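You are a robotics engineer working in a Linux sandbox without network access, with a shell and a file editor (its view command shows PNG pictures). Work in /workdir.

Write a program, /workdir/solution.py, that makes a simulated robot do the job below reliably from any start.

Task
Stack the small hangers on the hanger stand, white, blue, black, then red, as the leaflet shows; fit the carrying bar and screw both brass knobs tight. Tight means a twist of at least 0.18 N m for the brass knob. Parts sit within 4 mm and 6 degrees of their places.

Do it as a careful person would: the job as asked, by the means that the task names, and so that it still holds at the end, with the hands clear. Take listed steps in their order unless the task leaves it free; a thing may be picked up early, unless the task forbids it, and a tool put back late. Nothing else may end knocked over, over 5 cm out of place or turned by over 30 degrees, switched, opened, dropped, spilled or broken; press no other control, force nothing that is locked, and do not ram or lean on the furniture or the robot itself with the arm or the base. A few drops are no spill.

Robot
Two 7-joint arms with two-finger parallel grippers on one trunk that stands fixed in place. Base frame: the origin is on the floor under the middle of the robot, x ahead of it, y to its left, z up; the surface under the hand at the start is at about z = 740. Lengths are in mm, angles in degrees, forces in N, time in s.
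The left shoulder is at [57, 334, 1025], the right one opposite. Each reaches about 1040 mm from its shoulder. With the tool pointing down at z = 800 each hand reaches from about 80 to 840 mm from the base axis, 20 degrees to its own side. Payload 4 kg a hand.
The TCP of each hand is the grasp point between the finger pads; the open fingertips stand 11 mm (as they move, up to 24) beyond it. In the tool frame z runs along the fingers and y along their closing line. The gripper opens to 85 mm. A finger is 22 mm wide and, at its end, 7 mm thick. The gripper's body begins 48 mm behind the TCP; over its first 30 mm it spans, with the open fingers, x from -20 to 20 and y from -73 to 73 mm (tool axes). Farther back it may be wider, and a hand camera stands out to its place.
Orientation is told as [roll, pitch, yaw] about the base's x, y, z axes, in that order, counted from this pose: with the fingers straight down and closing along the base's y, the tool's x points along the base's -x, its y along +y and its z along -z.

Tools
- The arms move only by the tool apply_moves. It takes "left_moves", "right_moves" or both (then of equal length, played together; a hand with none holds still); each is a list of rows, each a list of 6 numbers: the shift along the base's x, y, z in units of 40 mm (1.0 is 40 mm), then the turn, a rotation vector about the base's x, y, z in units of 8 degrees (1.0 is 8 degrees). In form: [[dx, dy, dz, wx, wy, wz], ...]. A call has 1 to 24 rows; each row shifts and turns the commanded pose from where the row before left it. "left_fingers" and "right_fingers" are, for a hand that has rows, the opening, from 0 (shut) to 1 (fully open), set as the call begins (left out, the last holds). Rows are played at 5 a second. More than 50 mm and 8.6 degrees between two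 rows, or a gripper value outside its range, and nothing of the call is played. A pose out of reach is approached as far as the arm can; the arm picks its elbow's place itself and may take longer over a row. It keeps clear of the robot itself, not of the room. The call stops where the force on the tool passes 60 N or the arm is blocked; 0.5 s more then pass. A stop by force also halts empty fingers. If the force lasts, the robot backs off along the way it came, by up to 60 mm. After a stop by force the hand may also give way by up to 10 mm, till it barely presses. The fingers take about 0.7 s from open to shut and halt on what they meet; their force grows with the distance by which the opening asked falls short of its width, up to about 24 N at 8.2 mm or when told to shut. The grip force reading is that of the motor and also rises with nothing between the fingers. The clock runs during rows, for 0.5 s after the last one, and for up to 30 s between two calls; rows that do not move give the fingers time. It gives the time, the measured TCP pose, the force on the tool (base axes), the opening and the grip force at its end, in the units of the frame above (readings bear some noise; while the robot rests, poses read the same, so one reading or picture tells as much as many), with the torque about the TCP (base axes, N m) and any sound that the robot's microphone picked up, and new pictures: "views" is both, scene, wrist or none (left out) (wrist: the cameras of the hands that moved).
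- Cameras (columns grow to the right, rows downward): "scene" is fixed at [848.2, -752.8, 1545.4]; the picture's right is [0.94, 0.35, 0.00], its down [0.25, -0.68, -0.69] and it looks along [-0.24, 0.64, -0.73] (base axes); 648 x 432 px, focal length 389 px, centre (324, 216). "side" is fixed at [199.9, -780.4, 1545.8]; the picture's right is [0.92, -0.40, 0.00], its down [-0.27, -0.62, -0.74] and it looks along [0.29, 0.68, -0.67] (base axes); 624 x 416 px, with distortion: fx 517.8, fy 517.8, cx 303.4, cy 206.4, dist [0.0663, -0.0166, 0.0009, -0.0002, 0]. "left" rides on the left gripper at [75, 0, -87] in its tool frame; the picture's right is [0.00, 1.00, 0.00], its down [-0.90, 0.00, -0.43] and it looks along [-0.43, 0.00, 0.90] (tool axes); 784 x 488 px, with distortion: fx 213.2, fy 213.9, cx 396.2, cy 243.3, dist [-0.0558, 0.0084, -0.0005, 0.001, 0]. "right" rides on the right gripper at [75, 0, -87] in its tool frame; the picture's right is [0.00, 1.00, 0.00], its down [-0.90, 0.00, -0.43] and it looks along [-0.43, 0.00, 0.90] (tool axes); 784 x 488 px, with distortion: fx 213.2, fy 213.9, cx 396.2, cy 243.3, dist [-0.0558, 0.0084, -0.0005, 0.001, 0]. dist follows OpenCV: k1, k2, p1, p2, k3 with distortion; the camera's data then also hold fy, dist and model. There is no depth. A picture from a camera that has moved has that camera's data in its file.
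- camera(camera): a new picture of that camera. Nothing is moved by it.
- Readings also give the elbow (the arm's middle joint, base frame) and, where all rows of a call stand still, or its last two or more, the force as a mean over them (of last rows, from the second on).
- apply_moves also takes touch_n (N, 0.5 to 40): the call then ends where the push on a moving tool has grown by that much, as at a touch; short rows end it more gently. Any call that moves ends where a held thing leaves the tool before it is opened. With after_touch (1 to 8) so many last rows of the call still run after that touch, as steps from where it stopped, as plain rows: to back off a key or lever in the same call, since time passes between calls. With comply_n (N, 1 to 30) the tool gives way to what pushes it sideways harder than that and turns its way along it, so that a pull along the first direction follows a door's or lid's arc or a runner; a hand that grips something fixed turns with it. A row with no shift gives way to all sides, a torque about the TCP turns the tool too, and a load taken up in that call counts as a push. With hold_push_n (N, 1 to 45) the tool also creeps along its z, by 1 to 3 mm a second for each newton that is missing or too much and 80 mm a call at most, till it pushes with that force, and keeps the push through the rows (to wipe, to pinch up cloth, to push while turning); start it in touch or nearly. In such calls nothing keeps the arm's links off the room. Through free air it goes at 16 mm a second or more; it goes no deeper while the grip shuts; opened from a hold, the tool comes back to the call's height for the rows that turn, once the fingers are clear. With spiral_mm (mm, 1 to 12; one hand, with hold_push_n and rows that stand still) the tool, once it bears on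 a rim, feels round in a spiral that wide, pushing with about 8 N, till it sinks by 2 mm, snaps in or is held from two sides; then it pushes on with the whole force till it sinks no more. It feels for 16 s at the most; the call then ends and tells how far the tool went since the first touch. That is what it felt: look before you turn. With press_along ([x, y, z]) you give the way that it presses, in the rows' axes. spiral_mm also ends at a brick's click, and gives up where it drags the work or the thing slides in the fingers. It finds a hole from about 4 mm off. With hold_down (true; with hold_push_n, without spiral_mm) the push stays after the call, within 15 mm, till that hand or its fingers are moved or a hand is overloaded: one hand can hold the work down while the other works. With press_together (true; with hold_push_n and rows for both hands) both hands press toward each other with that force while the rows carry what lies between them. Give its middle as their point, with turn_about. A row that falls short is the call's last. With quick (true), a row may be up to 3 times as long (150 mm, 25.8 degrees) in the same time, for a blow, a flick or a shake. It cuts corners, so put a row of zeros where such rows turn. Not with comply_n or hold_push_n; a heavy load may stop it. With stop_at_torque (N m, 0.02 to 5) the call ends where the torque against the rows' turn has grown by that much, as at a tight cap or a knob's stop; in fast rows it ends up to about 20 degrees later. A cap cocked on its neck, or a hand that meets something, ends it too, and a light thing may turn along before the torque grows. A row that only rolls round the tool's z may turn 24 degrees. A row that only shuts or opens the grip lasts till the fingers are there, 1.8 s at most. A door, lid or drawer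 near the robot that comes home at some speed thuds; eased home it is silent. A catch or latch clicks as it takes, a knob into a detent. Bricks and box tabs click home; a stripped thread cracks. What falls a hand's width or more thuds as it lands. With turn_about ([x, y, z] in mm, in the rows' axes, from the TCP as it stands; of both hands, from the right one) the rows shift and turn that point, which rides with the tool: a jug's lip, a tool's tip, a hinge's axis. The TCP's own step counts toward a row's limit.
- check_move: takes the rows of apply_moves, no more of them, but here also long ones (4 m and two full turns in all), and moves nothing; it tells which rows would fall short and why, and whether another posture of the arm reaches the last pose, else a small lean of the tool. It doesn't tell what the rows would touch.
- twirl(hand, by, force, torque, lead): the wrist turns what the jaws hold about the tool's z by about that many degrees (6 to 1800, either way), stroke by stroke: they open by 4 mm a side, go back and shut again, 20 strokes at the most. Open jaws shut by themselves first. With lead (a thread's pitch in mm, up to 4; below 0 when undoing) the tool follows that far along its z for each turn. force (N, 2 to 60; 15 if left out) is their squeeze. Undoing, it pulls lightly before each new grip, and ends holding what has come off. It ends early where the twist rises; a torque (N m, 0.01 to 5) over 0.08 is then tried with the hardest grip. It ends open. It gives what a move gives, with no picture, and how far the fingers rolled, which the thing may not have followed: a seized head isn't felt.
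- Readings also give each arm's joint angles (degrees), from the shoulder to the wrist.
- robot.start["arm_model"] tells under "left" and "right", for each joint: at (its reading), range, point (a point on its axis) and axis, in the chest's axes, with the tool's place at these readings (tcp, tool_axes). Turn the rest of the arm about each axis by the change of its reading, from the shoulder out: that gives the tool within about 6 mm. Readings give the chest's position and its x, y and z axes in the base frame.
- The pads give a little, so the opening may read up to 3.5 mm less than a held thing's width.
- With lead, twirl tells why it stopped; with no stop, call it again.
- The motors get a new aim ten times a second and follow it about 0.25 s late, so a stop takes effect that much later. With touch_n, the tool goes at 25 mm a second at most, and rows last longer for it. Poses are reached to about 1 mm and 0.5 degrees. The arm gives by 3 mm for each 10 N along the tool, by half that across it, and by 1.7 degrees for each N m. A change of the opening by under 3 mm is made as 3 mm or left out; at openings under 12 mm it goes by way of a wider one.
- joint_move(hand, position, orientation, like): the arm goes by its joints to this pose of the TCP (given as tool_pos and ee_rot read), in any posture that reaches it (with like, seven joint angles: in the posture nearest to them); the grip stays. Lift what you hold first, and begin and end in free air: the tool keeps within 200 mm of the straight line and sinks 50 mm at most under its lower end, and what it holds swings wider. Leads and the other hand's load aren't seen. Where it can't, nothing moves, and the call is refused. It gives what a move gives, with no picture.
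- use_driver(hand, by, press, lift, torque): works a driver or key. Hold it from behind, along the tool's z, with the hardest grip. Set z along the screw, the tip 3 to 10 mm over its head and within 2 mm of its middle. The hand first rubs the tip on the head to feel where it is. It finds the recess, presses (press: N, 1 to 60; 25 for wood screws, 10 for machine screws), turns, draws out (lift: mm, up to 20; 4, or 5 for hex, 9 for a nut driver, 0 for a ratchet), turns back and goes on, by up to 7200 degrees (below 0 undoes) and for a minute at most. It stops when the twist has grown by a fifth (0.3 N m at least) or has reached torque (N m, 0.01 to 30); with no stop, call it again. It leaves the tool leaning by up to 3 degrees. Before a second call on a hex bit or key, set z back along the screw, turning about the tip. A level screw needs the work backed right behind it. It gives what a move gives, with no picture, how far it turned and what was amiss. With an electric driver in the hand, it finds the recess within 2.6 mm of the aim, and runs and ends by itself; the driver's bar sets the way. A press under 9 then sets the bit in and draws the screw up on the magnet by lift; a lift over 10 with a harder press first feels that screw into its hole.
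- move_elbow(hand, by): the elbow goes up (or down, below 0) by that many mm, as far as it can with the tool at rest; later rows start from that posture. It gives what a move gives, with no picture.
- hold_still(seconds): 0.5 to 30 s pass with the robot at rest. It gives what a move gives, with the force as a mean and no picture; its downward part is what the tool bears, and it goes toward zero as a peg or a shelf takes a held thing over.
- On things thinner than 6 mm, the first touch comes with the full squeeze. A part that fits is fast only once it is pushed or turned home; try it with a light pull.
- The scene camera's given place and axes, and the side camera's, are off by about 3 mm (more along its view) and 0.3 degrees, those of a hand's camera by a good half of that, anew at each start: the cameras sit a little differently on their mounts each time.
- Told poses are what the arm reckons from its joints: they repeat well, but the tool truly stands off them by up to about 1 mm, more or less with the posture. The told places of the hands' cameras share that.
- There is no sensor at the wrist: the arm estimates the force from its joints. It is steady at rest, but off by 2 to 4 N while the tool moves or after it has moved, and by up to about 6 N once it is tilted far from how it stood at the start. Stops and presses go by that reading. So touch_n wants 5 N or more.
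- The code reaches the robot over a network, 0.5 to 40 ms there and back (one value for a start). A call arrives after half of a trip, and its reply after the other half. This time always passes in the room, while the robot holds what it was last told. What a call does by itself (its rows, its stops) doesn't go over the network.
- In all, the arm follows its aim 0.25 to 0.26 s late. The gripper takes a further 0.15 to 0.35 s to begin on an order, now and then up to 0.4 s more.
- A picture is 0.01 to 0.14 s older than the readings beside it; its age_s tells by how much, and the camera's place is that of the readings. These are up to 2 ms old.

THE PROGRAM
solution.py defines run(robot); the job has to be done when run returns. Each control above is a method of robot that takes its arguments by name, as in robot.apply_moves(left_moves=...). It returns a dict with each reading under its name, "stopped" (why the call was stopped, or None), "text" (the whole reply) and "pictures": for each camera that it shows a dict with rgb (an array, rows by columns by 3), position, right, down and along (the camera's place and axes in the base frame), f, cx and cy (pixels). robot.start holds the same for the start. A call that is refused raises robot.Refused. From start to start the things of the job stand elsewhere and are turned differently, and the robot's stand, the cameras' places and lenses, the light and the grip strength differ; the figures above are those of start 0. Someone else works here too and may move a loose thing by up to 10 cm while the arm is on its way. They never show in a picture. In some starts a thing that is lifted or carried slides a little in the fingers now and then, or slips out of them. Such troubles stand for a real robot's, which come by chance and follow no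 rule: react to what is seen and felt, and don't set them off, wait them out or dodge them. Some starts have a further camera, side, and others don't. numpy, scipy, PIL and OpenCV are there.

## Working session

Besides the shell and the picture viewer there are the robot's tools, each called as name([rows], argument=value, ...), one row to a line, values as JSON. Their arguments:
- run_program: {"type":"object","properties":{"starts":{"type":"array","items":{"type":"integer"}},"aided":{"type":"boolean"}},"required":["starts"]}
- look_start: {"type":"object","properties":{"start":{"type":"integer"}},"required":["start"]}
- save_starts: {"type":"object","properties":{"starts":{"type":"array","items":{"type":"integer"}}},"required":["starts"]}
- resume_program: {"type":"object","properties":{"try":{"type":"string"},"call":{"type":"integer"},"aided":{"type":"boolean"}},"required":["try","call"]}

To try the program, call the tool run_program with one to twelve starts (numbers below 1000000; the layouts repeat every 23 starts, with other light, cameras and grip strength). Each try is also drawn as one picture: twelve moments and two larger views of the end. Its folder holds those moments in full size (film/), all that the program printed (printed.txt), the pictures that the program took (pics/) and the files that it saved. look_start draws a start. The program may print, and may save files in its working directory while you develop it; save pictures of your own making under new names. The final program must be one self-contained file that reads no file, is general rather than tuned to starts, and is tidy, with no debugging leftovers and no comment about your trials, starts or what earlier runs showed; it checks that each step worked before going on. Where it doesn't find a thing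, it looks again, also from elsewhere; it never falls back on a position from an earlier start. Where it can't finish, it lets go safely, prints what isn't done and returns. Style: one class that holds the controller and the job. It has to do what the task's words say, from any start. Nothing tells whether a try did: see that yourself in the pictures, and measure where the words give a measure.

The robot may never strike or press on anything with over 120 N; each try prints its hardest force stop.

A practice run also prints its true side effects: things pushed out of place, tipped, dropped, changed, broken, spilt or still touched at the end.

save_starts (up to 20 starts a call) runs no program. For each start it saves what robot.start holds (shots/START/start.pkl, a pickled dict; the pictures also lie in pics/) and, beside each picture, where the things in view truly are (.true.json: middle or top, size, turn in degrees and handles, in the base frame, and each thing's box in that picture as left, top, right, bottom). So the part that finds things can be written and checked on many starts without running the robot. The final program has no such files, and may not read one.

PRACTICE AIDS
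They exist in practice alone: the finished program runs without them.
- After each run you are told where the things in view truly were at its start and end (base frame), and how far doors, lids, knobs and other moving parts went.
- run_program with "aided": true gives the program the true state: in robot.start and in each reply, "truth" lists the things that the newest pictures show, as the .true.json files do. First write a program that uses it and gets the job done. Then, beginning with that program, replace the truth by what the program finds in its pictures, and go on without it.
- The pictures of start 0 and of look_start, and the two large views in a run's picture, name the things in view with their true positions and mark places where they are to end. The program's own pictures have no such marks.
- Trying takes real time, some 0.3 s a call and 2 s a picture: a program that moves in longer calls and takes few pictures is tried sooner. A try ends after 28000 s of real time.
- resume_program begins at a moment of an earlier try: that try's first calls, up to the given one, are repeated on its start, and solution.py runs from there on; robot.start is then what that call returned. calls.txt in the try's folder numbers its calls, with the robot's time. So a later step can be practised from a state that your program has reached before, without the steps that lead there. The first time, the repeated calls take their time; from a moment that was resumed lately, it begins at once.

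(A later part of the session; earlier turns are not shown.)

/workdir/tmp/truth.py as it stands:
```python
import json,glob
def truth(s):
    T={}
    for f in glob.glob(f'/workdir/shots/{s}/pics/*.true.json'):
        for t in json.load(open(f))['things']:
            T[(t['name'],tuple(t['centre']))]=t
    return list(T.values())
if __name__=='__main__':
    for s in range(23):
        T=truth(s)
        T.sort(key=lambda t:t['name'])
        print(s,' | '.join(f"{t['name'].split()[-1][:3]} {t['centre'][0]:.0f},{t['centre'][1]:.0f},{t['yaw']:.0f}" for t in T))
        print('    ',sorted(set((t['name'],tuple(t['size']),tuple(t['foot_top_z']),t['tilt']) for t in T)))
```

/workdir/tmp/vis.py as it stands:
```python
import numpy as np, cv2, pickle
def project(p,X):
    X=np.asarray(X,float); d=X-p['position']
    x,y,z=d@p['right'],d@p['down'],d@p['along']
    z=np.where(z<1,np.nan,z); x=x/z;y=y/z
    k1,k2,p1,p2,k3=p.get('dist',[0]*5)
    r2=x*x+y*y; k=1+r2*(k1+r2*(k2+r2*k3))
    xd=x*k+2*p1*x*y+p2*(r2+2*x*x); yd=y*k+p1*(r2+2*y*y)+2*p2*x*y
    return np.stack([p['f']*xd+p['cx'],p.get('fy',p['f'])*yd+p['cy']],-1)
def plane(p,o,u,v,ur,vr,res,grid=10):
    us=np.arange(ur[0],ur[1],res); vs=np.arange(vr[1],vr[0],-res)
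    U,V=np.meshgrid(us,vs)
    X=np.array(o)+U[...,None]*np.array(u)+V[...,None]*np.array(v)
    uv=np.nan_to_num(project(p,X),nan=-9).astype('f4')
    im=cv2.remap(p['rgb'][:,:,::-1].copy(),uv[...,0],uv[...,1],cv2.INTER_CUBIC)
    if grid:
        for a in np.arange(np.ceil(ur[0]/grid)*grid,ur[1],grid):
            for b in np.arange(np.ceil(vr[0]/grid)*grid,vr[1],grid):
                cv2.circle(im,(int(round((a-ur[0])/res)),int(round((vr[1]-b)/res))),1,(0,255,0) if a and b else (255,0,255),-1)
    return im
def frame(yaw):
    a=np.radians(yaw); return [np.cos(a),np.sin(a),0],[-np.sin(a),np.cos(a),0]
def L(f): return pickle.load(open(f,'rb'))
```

```bash
cd /workdir; cat > tmp/q1.py <<'E'
import pickle,glob,sys,numpy as np
np.set_printoptions(precision=0,suppress=True,linewidth=200)
for run in sys.argv[1:]:
    print(run); last=None
    for f in sorted(glob.glob(f'runs/{run}/v*.pkl')):
        d=pickle.load(open(f,'rb')); r=d['reply']; h=d['hand']
        key=(h,np.sign(r[h+'_joint angles'][1]),d['load'] and d['load'][0])
        if key!=last: print(f[-7:-4],h[0],np.array(r[h+'_tool_pos']),np.array(r[h+'_joint angles']),np.array(r[h+'_elbow']),'| other',np.array(r[('left' if h=='right' else 'right')+'_joint angles']))
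        last=key
E
python3 tmp/q1.py 021_start8 021_start10 021_start7 | cut -c1-170; cat runs/021_start8/calls.txt | sed -n '1,8p' | cut -c1-200
```

```text
021_start8
001 l [ 470.  240. 1040.] [141. -40.  91.  91.  40.  89. 109.] [ 275.  488. 1351.] | other [ 13.  20. -25.  78.   8.  84. 143.]
005 r [ 470. -240. 1040.] [ -1.  17. -18.  88.   5.  76. 142.] [ 182. -338. 1427.] | other [112.  13. 148. 109.  -7.  82.  27.]
010 r [ 611. -179.  810.] [13. 49. -4. 77.  4. 54. 63.] [ 368. -262. 1303.] | other [108.   8. 149. 106.  -4.  80.  32.]
015 r [583.  70. 856.] [ 42.  58.  13.  48. -11.  76. -28.] [ 331.  -96. 1246.] | other [108.   8. 149. 106.  -4.  80.  32.]
016 l [692. 451. 811.] [150. -64. 135.  58.  42.  72.  83.] [ 395.  503. 1212.] | other [ 11.  -8.  39. 106.   5.  80.  17.]
017 l [690. 451. 810.] [150. -64. 135.  58.  42.  72.  83.] [ 394.  506. 1212.] | other [ 11.  -8.  39. 106.   5.  80.  17.]
025 l [583.  71. 856.] [175. -66. 106.  73.  63.  84. -68.] [ 443.  348. 1198.] | other [ 11.  -8.  39. 106.   5.  80.  17.]
026 l [ 470.  240. 1040.] [ 32.  16.  26.  90.  -7.  76. 156.] [ 166.  271. 1428.] | other [ 11.  -8.  39. 106.   5.  80.  17.]
028 r [ 470. -240. 1040.] [ 26.  16.  18.  89.  -5.  76. 153.] [ 169. -284. 1429.] | other [ 32. -13.  52. 107.  10.  81.   7.]
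030 l [432. 456. 811.] [  1.  33.  28. 116. -26.  37. 146.] [ 294.  334. 1374.] | other [ 15.  -8.  42. 106.   6.  81.  16.]
032 l [504. 474. 809.] [  1.  40.  29. 102. -26.  45. 143.] [ 334.  333. 1344.] | other [ 15.  -8.  42. 106.   5.  81.  16.]
037 l [582.  71. 854.] [ 52.  57.  58.  72. -47.  76.  -1.] [ 284.   54. 1250.] | other [ 15.  -8.  42. 106.   5.  81.  16.]
038 r [ 676. -246.  811.] [ 24.  58.  38.  64. -34.  68. -70.] [ 391. -188. 1243.] | other [100.   9. 143. 106.  -6.  81.  35.]
039 r [ 676. -248.  811.] [ 24.  58.  37.  64. -34.  67. -70.] [ 392. -191. 1243.] | other [100.   9. 143. 106.  -6.  81.  35.]
044 r [583.  70. 862.] [ 45.  58.  22.  48. -20.  77. -24.] [ 319.  -82. 1246.] | other [100.   9. 143. 106.  -6.  81.  35.]
045 l [810.  85. 816.] [ 15.  77.  31.  18. -50.  78.  92.] [ 458.  232. 1118.] | other [ 25. -10.  50. 106.   8.  81.  14.]
046 l [814.  88. 818.] [ 13.  79.  30.  12. -49.  81.  90.] [ 464.  244. 1103.] | other [ 25. -10.  50. 106.   8.  81.  14.]
051 l [573.  81. 914.] [ 73.  53.  72.  88. -40.  58.  -6.] [ 167.    8. 1274.] | other [ 25. -10.  50. 106.   8.  81.  14.]
052 r [698. -44. 811.] [  34.   70.   42.   34.  -39.   83. -117.] [ 393. -113. 1163.] | other [116.   8. 156. 106.  -3.  80.  32.]
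053 r [698. -45. 811.] [  34.   70.   43.   34.  -40.   83. -116.] [ 394. -113. 1161.] | other [116.   8. 156. 106.  -3.  80.  32.]
055 r [458.  74. 923.] [ 51.  41.  11.  70.  -8.  70. -80.] [ 238. -119. 1343.] | other [115.   8. 156. 106.  -3.  80.  32.]
056 l [447. 244. 812.] [157. -41. 132. 116.  44.  44.  83.] [ 316.  421. 1346.] | other [ 13.  -8.  40. 106.   5.  80.  16.]
057 l [449. 247. 811.] [156. -42. 132. 115.  45.  44.  83.] [ 319.  426. 1343.] | other [ 13.  -8.  40. 106.   5.  80.  16.]
021_start10
001 l [ 470.  240. 1040.] [ -4.  17. -22.  88.   7.  76. 141.] [ 183.  345. 1427.] | other [-43.  32. -82.  86.  32.  90. 142.]
005 r [ 470. -241. 1040.] [-31.  32. -72.  87.  30.  83. 119.] [ 240. -452. 1385.] | other [ -5.  -9.  13. 108.   2.  81.   8.]
010 r [ 433. -333.  812.] [-35.  38. -38. 116.  21.  37.  81.] [ 265. -484. 1359.] | other [ -5.  -9.  13. 108.   2.  81.   8.]
015 r [646. -68. 858.] [  5.  57. -35.  60.  22.  66.  56.] [ 409. -304. 1258.] | other [ -5.  -9.  13. 108.   2.  81.   8.]
016 l [686. 264. 812.] [-3. 56. -9. 62. -3. 62. 89.] [ 408.  354. 1261.] | other [-40.  -4.  -6. 104.  -1.  80.  24.]
017 l [684. 264. 812.] [-3. 56. -9. 62. -2. 62. 89.] [ 407.  353. 1261.] | other [-40.  -4.  -6. 104.  -1.  80.  24.]
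022 l [647. -63. 857.] [28. 63. -8. 38. -0. 75. 58.] [ 392.  158. 1219.] | other [-40.  -4.  -5. 104.  -1.  80.  24.]
023 r [511. 158. 810.] [ 38.  64. -26.  48.  25.  73. -53.] [ 360. -101. 1211.] | other [  5. -10.  23. 108.   4.  80.   8.]
024 r [512. 158. 809.] [ 38.  64. -27.  48.  25.  72. -54.] [ 360. -102. 1213.] | other [  5. -10.  23. 108.   4.  80.   8.]
029 r [647. -65. 855.] [  20.   56.  -10.   52.    9.   72. -119.] [ 389. -215. 1260.] | other [  5. -10.  23. 108.   4.  80.   8.]
031 r [ 651. -378.  810.] [-27.  62. -51.  70.  47.  69.  57.] [ 384. -504. 1229.] | other [  5. -10.  23. 108.   4.  80.   8.]
036 r [646. -63. 860.] [  8.  64. -51.  51.  46.  81.  44.] [ 432. -285. 1216.] | other [  5. -10.  23. 108.   4.  80.   8.]
037 l [ 470.  241. 1040.] [ 19.  16.   9.  89.  -3.  75. 151.] [ 171.  298. 1429.] | other [-72.  -5. -35. 104.  -3.  80.  28.]
039 r [ 470. -240. 1039.] [-30.  31. -69.  87.  29.  82. 120.] [ 236. -444. 1390.] | other [  7. -10.  25. 109.   4.  80.   7.]
041 l [ 471.  239. 1040.] [ 19.  16.   9.  89.  -2.  76. 150.] [ 173.  297. 1429.] | other [-54.  -4. -19. 104.  -2.  80.  26.]
043 r [ 470. -240. 1040.] [-23.  24. -52.  87.  19.  78. 129.] [ 210. -403. 1411.] | other [ -3.  -9.  17. 108.   3.  81.  10.]
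021_start7
001 l [ 470.  240. 1040.] [-31.  32. -71.  87.  30.  83. 119.] [ 240.  450. 1386.] | other [ -5.  32. -42.  78.  21.  78. 143.]
005 r [ 470. -240. 1040.] [-16.  20. -39.  88.  13.  77. 135.] [ 196. -375. 1421.] | other [-52.  -9. -25. 108.  -4.  81.  18.]
009 l [809.  11. 814.] [ 12.  70. -36.  41.  38.  51.  -6.] [ 448.  255. 1169.] | other [-26.  -5.   7. 105.   1.  80.  23.]
010 l [809.  11. 814.] [ 12.  70. -36.  41.  38.  51.  -7.] [ 449.  256. 1169.] | other [-26.  -5.   7. 105.   1.  80.  23.]
012 l [452.  -6. 815.] [  54.   43.   -2.   97.   39.   45. -114.] [ 233.  104. 1334.] | other [-26.  -5.   7. 105.   1.  80.  23.]
013 r [ 404. -336.  812.] [ -3.  32.  -6. 115.   9.  42.  10.] [ 284. -345. 1381.] | other [ -6.  -7.  22. 106.   3.  80.  18.]
014 r [ 406. -336.  811.] [ -3.  33.  -6. 114.   9.  43.  11.] [ 287. -346. 1379.] | other [ -6.  -7.  22. 106.   3.  80.  17.]
019 r [642. -11. 856.] [ 28.  65. -18.  34.  25.  88.  52.] [ 399. -155. 1202.] | other [ -6.  -7.  22. 106.   3.  80.  17.]
020 l [722. 352. 810.] [-3. 61. -2. 49.  2. 70. 91.] [ 427.  354. 1229.] | other [-27.  -5.   6. 105.   0.  80.  23.]
021 l [723. 354. 810.] [-3. 61. -2. 49.  3. 70. 91.] [ 428.  354. 1227.] | other [-27.  -5.   6. 105.   0.  80.  23.]
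026 l [642.  34. 856.] [26. 57. -3. 50.  4. 74. 60.] [ 379.  180. 1254.] | other [-27.  -5.   6. 105.   0.  80.  23.]
028 l [447. 324. 811.] [ 14.  37.  21. 107. -17.  50.   7.] [ 309.  275. 1359.] | other [-27.  -5.   6. 105.   0.  80.  23.]
033 l [642.  54. 857.] [30. 60. -0. 44.  9. 82. 58.] [ 379.  155. 1236.] | other [-27.  -5.   6. 105.   0.  80.  23.]
034 r [ 717. -272.  812.] [ -7.  61. -19.  53.   7.  66.  78.] [ 423. -381. 1232.] | other [  0.  -7.  28. 106.   3.  81.  17.]
035 r [ 717. -272.  812.] [ -7.  61. -19.  53.   8.  66.  79.] [ 424. -379. 1230.] | other [  0.  -7.  28. 106.   3.  81.  17.]
040 r [642.  30. 861.] [ 21.  59. -20.  48.   9.  70.  58.] [ 399. -208. 1243.] | other [  0.  -7.  28. 106.   3.  81.  17.]
041 l [862.  32. 823.] [  15.   76.   24.   28.  -62.   60. -110.] [ 456.  231. 1126.] | other [-18.  -5.  14. 105.   1.  80.  22.]
044 l [774. 177. 814.] [ 14.  70.  28.  32. -38.  78. -80.] [ 445.  238. 1168.] | other [-18.  -5.  14. 105.   1.  80.  22.]
045 l [ 471.  239. 1041.] [ 25.  16.  18.  89.  -5.  76. 153.] [ 170.  284. 1428.] | other [-18.  -5.  14. 105.   1.  80.  22.]
047 r [ 470. -240. 1040.] [  2.  17. -13.  88.   4.  75. 144.] [ 179. -330. 1428.] | other [ 22. -10.  45. 106.   7.  81.  12.]
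049 l [744. 216. 812.] [ 13.  60.  18.  54. -26.  62.  56.] [ 416.  251. 1234.] | other [ -3.  -6.  27. 106.   3.  80.  19.]
050 l [743. 218. 811.] [ 14.  60.  20.  54. -27.  63.  57.] [ 417.  249. 1233.] | other [ -3.  -6.  27. 106.   3.  80.  19.]
072 l [541. -58. 813.] [ 26.  48.  -5.  83. -25.  39.  77.] [ 343.  197. 1306.] | other [ -3.  -6.  27. 106.   3.  80.  20.]
075 r [ 470. -241. 1040.] [ 13.  16.   1.  89.  -0.  75. 148.] [ 174. -309. 1429.] | other [ 28. -11.  50. 107.   9.  81.  10.]
078 r [539. -13. 811.] [42. 53.  9. 69.  1. 64. 54.] [ 313. -109. 1278.] | other [ 28. -11.  50. 106.   9.  81.  10.]
083 r [655.   3. 906.] [ 38.  58.  38.  46. -42.  82. -99.] [ 349. -117. 1245.] | other [ 28. -11.  50. 106.   9.  81.  10.]
084 l [527. 158. 811.] [ 34.  42.  22.  95. -20.  46.  56.] [ 297.  178. 1337.] | other [ 27. -10.  51. 106.   8.  81.  12.]
085 l [529. 158. 811.] [ 34.  42.  22.  94. -20.  48.  57.] [ 299.  175. 1335.] | other [ 27. -10.  51. 106.   8.  81.  12.]
087 l [654. 158. 921.] [13. 49. -7. 54.  6. 77. 27.] [ 370.  263. 1302.] | other [ 27. -10.  51. 106.   8.  81.  13.]
088 r [460.  -2. 812.] [ 54.  44.  25.  90. -23.  50. -81.] [ 238.  -93. 1324.] | other [-16.  -6.  14. 106.   1.  80.  19.]
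089 r [460.  -0. 811.] [ 54.  44.  25.  90. -23.  50. -81.] [ 239.  -93. 1323.] | other [-16.  -6.  14. 106.   1.  80.  19.]
091 r [654. -88. 922.] [21. 52. -3. 48.  2. 80. -6.] [ 371. -217. 1285.] | other [-16.  -6.  14. 106.   1.  80.  19.]
1 0.2 s check_move
2 1.6 s apply_moves
3 2.3 s apply_moves
4 2.4 s check_move
5 4.3 s apply_moves
6 5.0 s apply_moves
7 5.1 s check_move
8 10.2 s apply_moves
```

```bash
cd /workdir; ls runs/021_start10/film runs/021_start15/film | tr '\n' ' '; cat tmp/off.py; python3 - <<'E'
import cv2,glob,numpy as np
ims=[cv2.imread(sorted(glob.glob(f'/workdir/runs/021_start{s}/film/*'))[-1]) for s in (10,15)]
print([i.shape for i in ims])
cv2.imwrite('/workdir/tmp/a.png',np.hstack([cv2.resize(i,(900,600)) for i in ims]))
E
```

```text
runs/021_start10/film: 00_0s.png 01_21s.png 02_37s.png 03_63s.png 04_80s.png 05_99s.png 06_118s.png 07_143s.png 08_172s.png 09_218s.png 10_267s.png 11_303s.png  runs/021_start15/film: 00_0s.png 01_15s.png 02_36s.png 03_63s.png 04_82s.png 05_101s.png 06_122s.png 07_145s.png 08_172s.png 09_222s.png 10_262s.png 11_298s.png import sys,time; sys.path.insert(0,'/workdir/tmp')
from vis import L
from truth import truth
import glob
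exec(''.join(open(f).read() for f in sorted(glob.glob('/workdir/src/[a-y]_*.py'))))
np.set_printoptions(precision=2,suppress=True,linewidth=170)
def blank():
    c=Caddy.__new__(Caddy); c.shapes=c.make_shapes()
    m=np.eye(4); a=np.arcsin(.430); m[:3]=np.c_[[0,1,0],[-np.cos(a),0,-np.sin(a)],[-np.sin(a),0,np.cos(a)],[75.1,0,-87.5]]
    c.mount={'left':m.copy(),'right':m.copy()}; return c
def true_frames(T):
    F={}
    H=sorted([t for t in T if t['name']=='small hanger'],key=lambda t:(t['centre'][1]>0,t['centre'][0]))
    for t,n in zip(H,('white','red','black','blue')): F[n]=Caddy.frame(*t['centre'][:2],740,yaw=t['yaw'])@Caddy.frame(0,-60.5)
    K=list(KNOBS)
    for t in T:
        f=Caddy.frame(*t['centre'][:2],740,yaw=t['yaw'])
        if t['name']=='hanger stand': F['stand']=f@Caddy.frame(0,-28)
        if t['name']=='carrying bar': F['bar']=f
        if t['name']=='brass knob' and K: F[K.pop(0)]=f
    return F
def asreply(p,h='right'):
    return {'pictures':{h:p},h+'_tool_pos':p['tool'][0],h+'_ee_rot':p['tool'][1],h+'_finger_gap':p['tool'][2]}
def draw(c,view,items,others={},z=1,im=None):
    if im is None:
        im=np.uint8(np.clip(view['rgb']*[170,130,90],0,255))[:,:,::-1].copy(); im[view['free']==0,0]+=60
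        im=cv2.resize(im,None,fx=z,fy=z,interpolation=cv2.INTER_CUBIC)
    for n,f in items.items():
        p,nr,co=c.visible_edges(n,f,view,{k:v for k,v in others.items() if k!=n})
        if not len(p): continue
        uv=c.project(view,c.place(f,p)); o,w=c.edge_offsets(view,uv,nr,co,1.5)
        for q,a,b in zip(uv,o,w):
            cv2.circle(im,tuple(np.int32((q+.5)*z)),0 if z<2 else 1,(0,255,0) if b>.5 and abs(a)<1 else (0,0,255),-1)
    return im
def cal(c,s):
    R=[L(f) for f in (f'/workdir/shots/{s}/start.pkl',f'/workdir/runs/012_start{s}/v1.pkl',f'/workdir/runs/012_start{s}/v2.pkl')]
    for h in HANDS: c.calibrate(h,R)
    return R
def pose(f): return np.r_[f[:3,3],Rotation.from_matrix(f[:3,:3]).as_euler('xyz',degrees=True)]
[(400, 640, 3), (400, 640, 3)]
```

View /workdir/tmp/a.png

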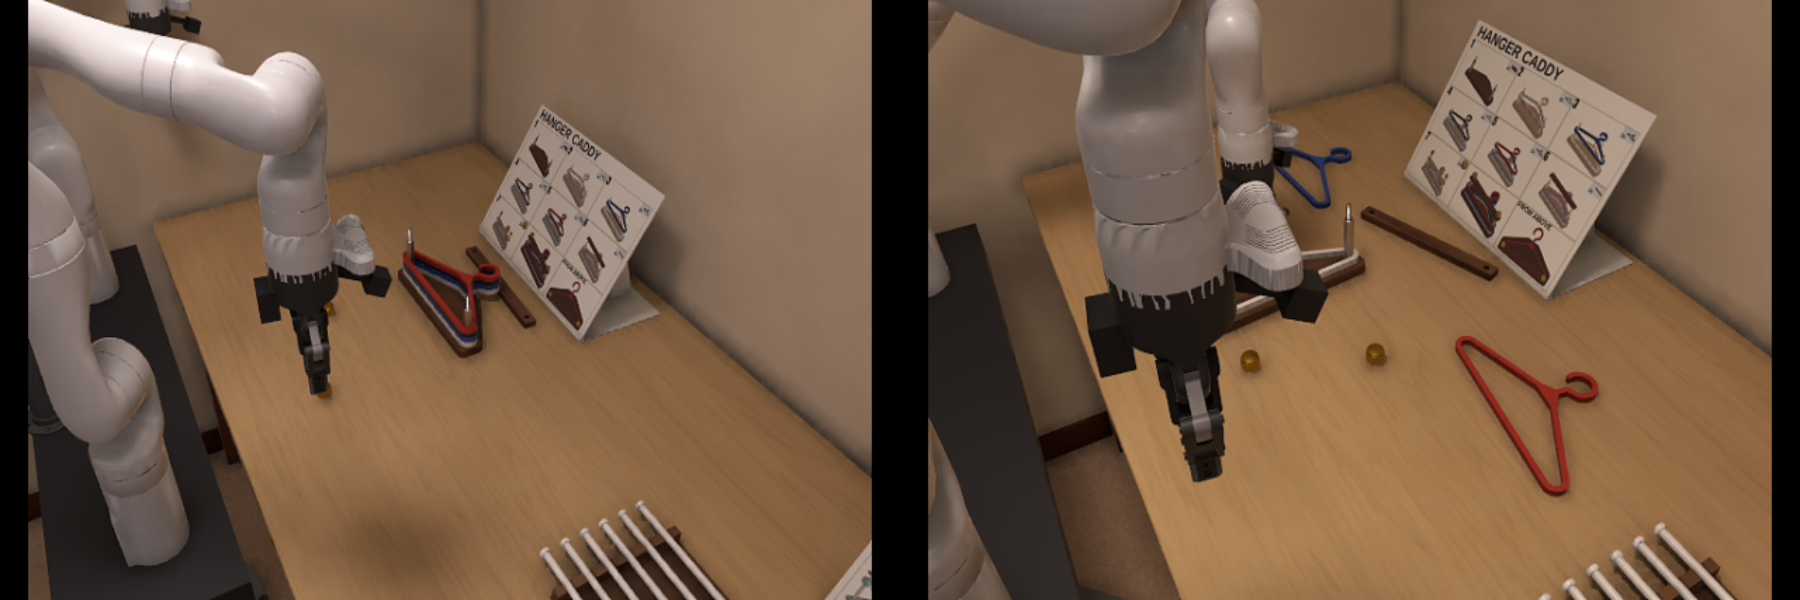

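```bash
cd /workdir; ls tmp | tr '\n' ' '; ls shots | tr '\n' ' '; grep -l "true_frames" tmp/*.py; cat tmp/truth.py | head -20; cat tmp/p1.py 2>/dev/null | head -60
```

```text
a.png b.png ba0.pkl ba12.pkl base.py col.py dbg.py k1.py k2.py k3.py k4.py k5.py k6.py k7.py kin.py kv.pkl lg.sh m1.py m2.py m3.py mkres.py ms.sh o1.txt o2.txt off.py pv.py q1.py sheet.py sheet0.png sheet1.png sheet2.png sheet3.png sub.py t1.py t10.py t2.py t3.py t4.py t5.py t6.py t7.py t8.py t9.py truth.py v_b0.png v_b1.png v_k0.png v_k1.png v_p0.png v_p1.png v_p2.png v_p3.png v_s0.png v_s1.png v_s2.png v_w0.png v_w1.png v_w2.png v_w3.png v_w4.png vis.py x.py x0.py 0 1 10 11 12 13 14 15 16 17 18 19 2 20 21 22 3 4 5 6 7 8 9 tmp/off.py
tmp/t1.py
tmp/t3.py
tmp/t5.py
tmp/t7.py
import json,glob
def truth(s):
    T={}
    for f in glob.glob(f'/workdir/shots/{s}/pics/*.true.json'):
        for t in json.load(open(f))['things']:
            T[(t['name'],tuple(t['centre']))]=t
    return list(T.values())
if __name__=='__main__':
    for s in range(23):
        T=truth(s)
        T.sort(key=lambda t:t['name'])
        print(s,' | '.join(f"{t['name'].split()[-1][:3]} {t['centre'][0]:.0f},{t['centre'][1]:.0f},{t['yaw']:.0f}" for t in T))
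        print('    ',sorted(set((t['name'],tuple(t['size']),tuple(t['foot_top_z']),t['tilt']) for t in T)))
```

```bash
cd /workdir; cat tmp/t7.py; cat tmp/sub.py; python3 tmp/truth.py | grep -v "^  " | cut -c1-230
```

```text
exec(open('/workdir/tmp/off.py').read())
class R: pass
for s in map(int,sys.argv[1:]):
    r=R(); r.start=L(f'shots/{s}/start.pkl'); c=Caddy(r); t0=time.time()
    Rs=cal(c,s); V=[c.make_view(x,h) for x in Rs[1:] for h in HANDS]
    for h in HANDS:
        c.lens[h]=V[0]; c.blind.update({(h,k):c.blind_costs(h,k) for k in WIDTH})
    c.find_room(V); F=true_frames(truth(s))
    lf=[t for t in truth(s) if t['name']=='leaflet']
    print(s,'wall',c.wall,'leaflet',pose(c.where['leaflet'])[[0,1,5]] if 'leaflet' in c.where else None,[(t['centre'][:2],t['yaw']) for t in lf][:1])
    o=[]
    for n in ('stand','bar')+HANGERS+KNOBS:
        f=c.find(n,V)
        m=min(KNOBS,key=lambda k:np.linalg.norm(F[k][:3,3]-f[:3,3])) if n in KNOBS and f is not None else n
        o.append('None' if f is None else '%.1f/%.1f'%c.apart(n,F[m],f))
    print('   err',*o,'posts',np.array([c.knob_cost(c.where["stand"],p) for p in(1,-1)]))
    o=[]
    for n in HANGERS+('bar',)+KNOBS:
        seat=c.seat(n,c.free_post(n) if n in KNOBS else 1)
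        pc={h:c.put_costs(h,n,c.where['stand']@seat) for h in HANDS}
        p=c.choose(n,c.where[n],pc)
        if p[0]<np.inf:
            g=c.poses_of(c.grips[c.kind(n)][0][p[2]]@c.frame(z=TIP))[0]
            o.append(f'{n[:3]} {p[0]:.1f} {p[1][0]} {g[0]:.0f},{g[1]:.0f} r{g[3]:.0f} p{g[4]:.0f} y{g[5]:.0f}')
        else: o.append(n[:3]+' inf')
        c.seated[n]=seat; c.where[n]=c.where['stand']@seat
    print('  ',' | '.join(o),f'{time.time()-t0:.0f}s')
def sub(f,a,b):
    f='/workdir/'+f; s=open(f).read(); assert s.count(a)==1,(f,a,s.count(a)); open(f,'w').write(s.replace(a,b))
def method(f,name,new):
    import re
    f='/workdir/'+f; s=open(f).read()
    m=re.search(r'^(    @\w+\n)?    def %s\(.*?(?=^    def |^    @|^    # ---|\Z)'%name,s,re.S|re.M); assert m,name
    tail=m.end()==len(s)
    open(f,'w').write(s[:m.start()]+(new.strip('\n')+('\n' if tail else '\n\n') if new.strip() else '')+s[m.end():])
0 kno 362,210,-121 | kno 512,-52,39 | bar 790,-24,-90 | sta 556,94,-168 | han 435,-263,-65 | han 751,359,-90 | han 522,364,-87 | han 696,-328,-97
1 kno 544,83,-69 | kno 570,-385,107 | bar 771,51,-91 | sta 548,-35,178 | han 450,-203,-178 | han 748,355,-90 | han 494,293,-62 | han 731,-282,-89
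2 kno 694,-161,6 | kno 526,-23,-2 | bar 755,61,-89 | sta 638,40,-90 | han 411,-214,164 | han 734,366,-85 | han 426,366,-177 | han 771,-375,-119
3 kno 730,170,106 | kno 446,127,135 | bar 810,130,-90 | sta 599,137,-88 | han 492,-204,-14 | han 751,466,-91 | han 479,526,-51 | han 751,-226,-90
4 kno 454,-5,-131 | kno 518,-72,-113 | bar 811,44,-96 | sta 660,35,-86 | han 482,-353,100 | han 759,365,-94 | han 401,225,97 | han 770,-294,-94
5 kno 516,94,102 | kno 425,-39,-154 | bar 743,-7,-101 | sta 625,-41,-92 | han 446,-352,161 | han 762,360,108 | han 352,187,94 | han 723,-422,-102
6 kno 423,-30,143 | kno 406,-126,-50 | bar 818,69,-91 | sta 672,113,-87 | han 545,-298,90 | han 788,454,-40 | han 455,415,80 | han 748,-241,-84
7 kno 527,159,78 | kno 817,6,-106 | bar 865,27,-89 | sta 682,34,-89 | han 473,-390,-159 | han 798,355,-90 | han 456,400,9 | han 791,-276,-95
8 kno 449,246,171 | kno 698,-43,74 | bar 816,78,-97 | sta 580,111,4 | han 538,-168,80 | han 764,448,-92 | han 503,439,-102 | han 750,-237,-82
9 kno 468,-30,54 | kno 475,118,-13 | bar 768,72,-76 | sta 584,58,-88 | han 538,-279,72 | han 804,370,-88 | han 536,394,87 | han 752,-237,-90
10 kno 379,-172,9 | kno 463,35,-35 | bar 810,-51,-94 | sta 687,-65,-90 | han 507,-323,-84 | han 759,262,-90 | han 505,231,5 | han 724,-390,-98
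11 kno 638,209,-179 | kno 346,75,-38 | bar 789,18,-98 | sta 672,7,-88 | han 463,-309,131 | han 793,364,-86 | han 441,412,51 | han 736,-325,-81
12 kno 563,70,82 | kno 556,-23,72 | bar 813,26,-91 | sta 693,30,88 | han 482,-228,-6 | han 747,355,-90 | han 433,393,89 | han 774,-304,-73
13 kno 451,22,175 | kno 409,206,34 | bar 798,93,-99 | sta 611,101,-94 | han 454,-302,161 | han 746,429,-83 | han 463,493,62 | han 734,-269,-84
14 kno 497,89,-115 | kno 399,88,-141 | bar 769,105,-88 | sta 604,85,-96 | han 467,-252,9 | han 730,429,-100 | han 435,444,81 | han 737,-241,-89
15 kno 461,-101,-112 | kno 625,-176,85 | bar 842,16,-69 | sta 577,36,5 | han 530,-371,173 | han 794,342,-87 | han 530,321,-11 | han 794,-354,-100
16 kno 534,141,-27 | kno 473,-38,66 | bar 758,-68,-93 | sta 610,-67,-84 | han 544,-447,-86 | han 736,275,-88 | han 437,362,-38 | han 753,-418,-91
17 kno 569,21,-39 | kno 368,-162,38 | bar 857,-14,-87 | sta 690,-4,-94 | han 579,-319,-88 | han 778,313,-98 | han 426,332,7 | han 801,-365,-72
18 kno 570,-30,0 | kno 529,-91,-16 | bar 784,-80,-88 | sta 660,-54,-91 | han 400,-339,159 | han 765,269,-105 | han 492,290,67 | han 659,-397,-91
19 kno 532,-125,90 | kno 602,-287,83 | bar 739,1,-79 | sta 514,9,165 | han 415,-324,-108 | han 784,391,-103 | han 427,302,126 | han 749,-355,-86
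20 kno 497,28,128 | kno 491,122,173 | bar 759,-8,-76 | sta 619,48,-90 | han 423,-174,80 | han 731,355,-87 | han 382,345,83 | han 659,-347,-107
21 kno 577,84,-113 | kno 561,-54,-175 | bar 813,0,-101 | sta 688,-23,-93 | han 500,-350,137 | han 794,310,-90 | han 533,305,-43 | han 768,-336,-85
22 kno 492,90,-83 | kno 545,84,-142 | bar 784,30,-104 | sta 551,-27,-173 | han 462,-201,1 | han 750,358,-89 | han 473,375,9 | han 774,-278,-86
```

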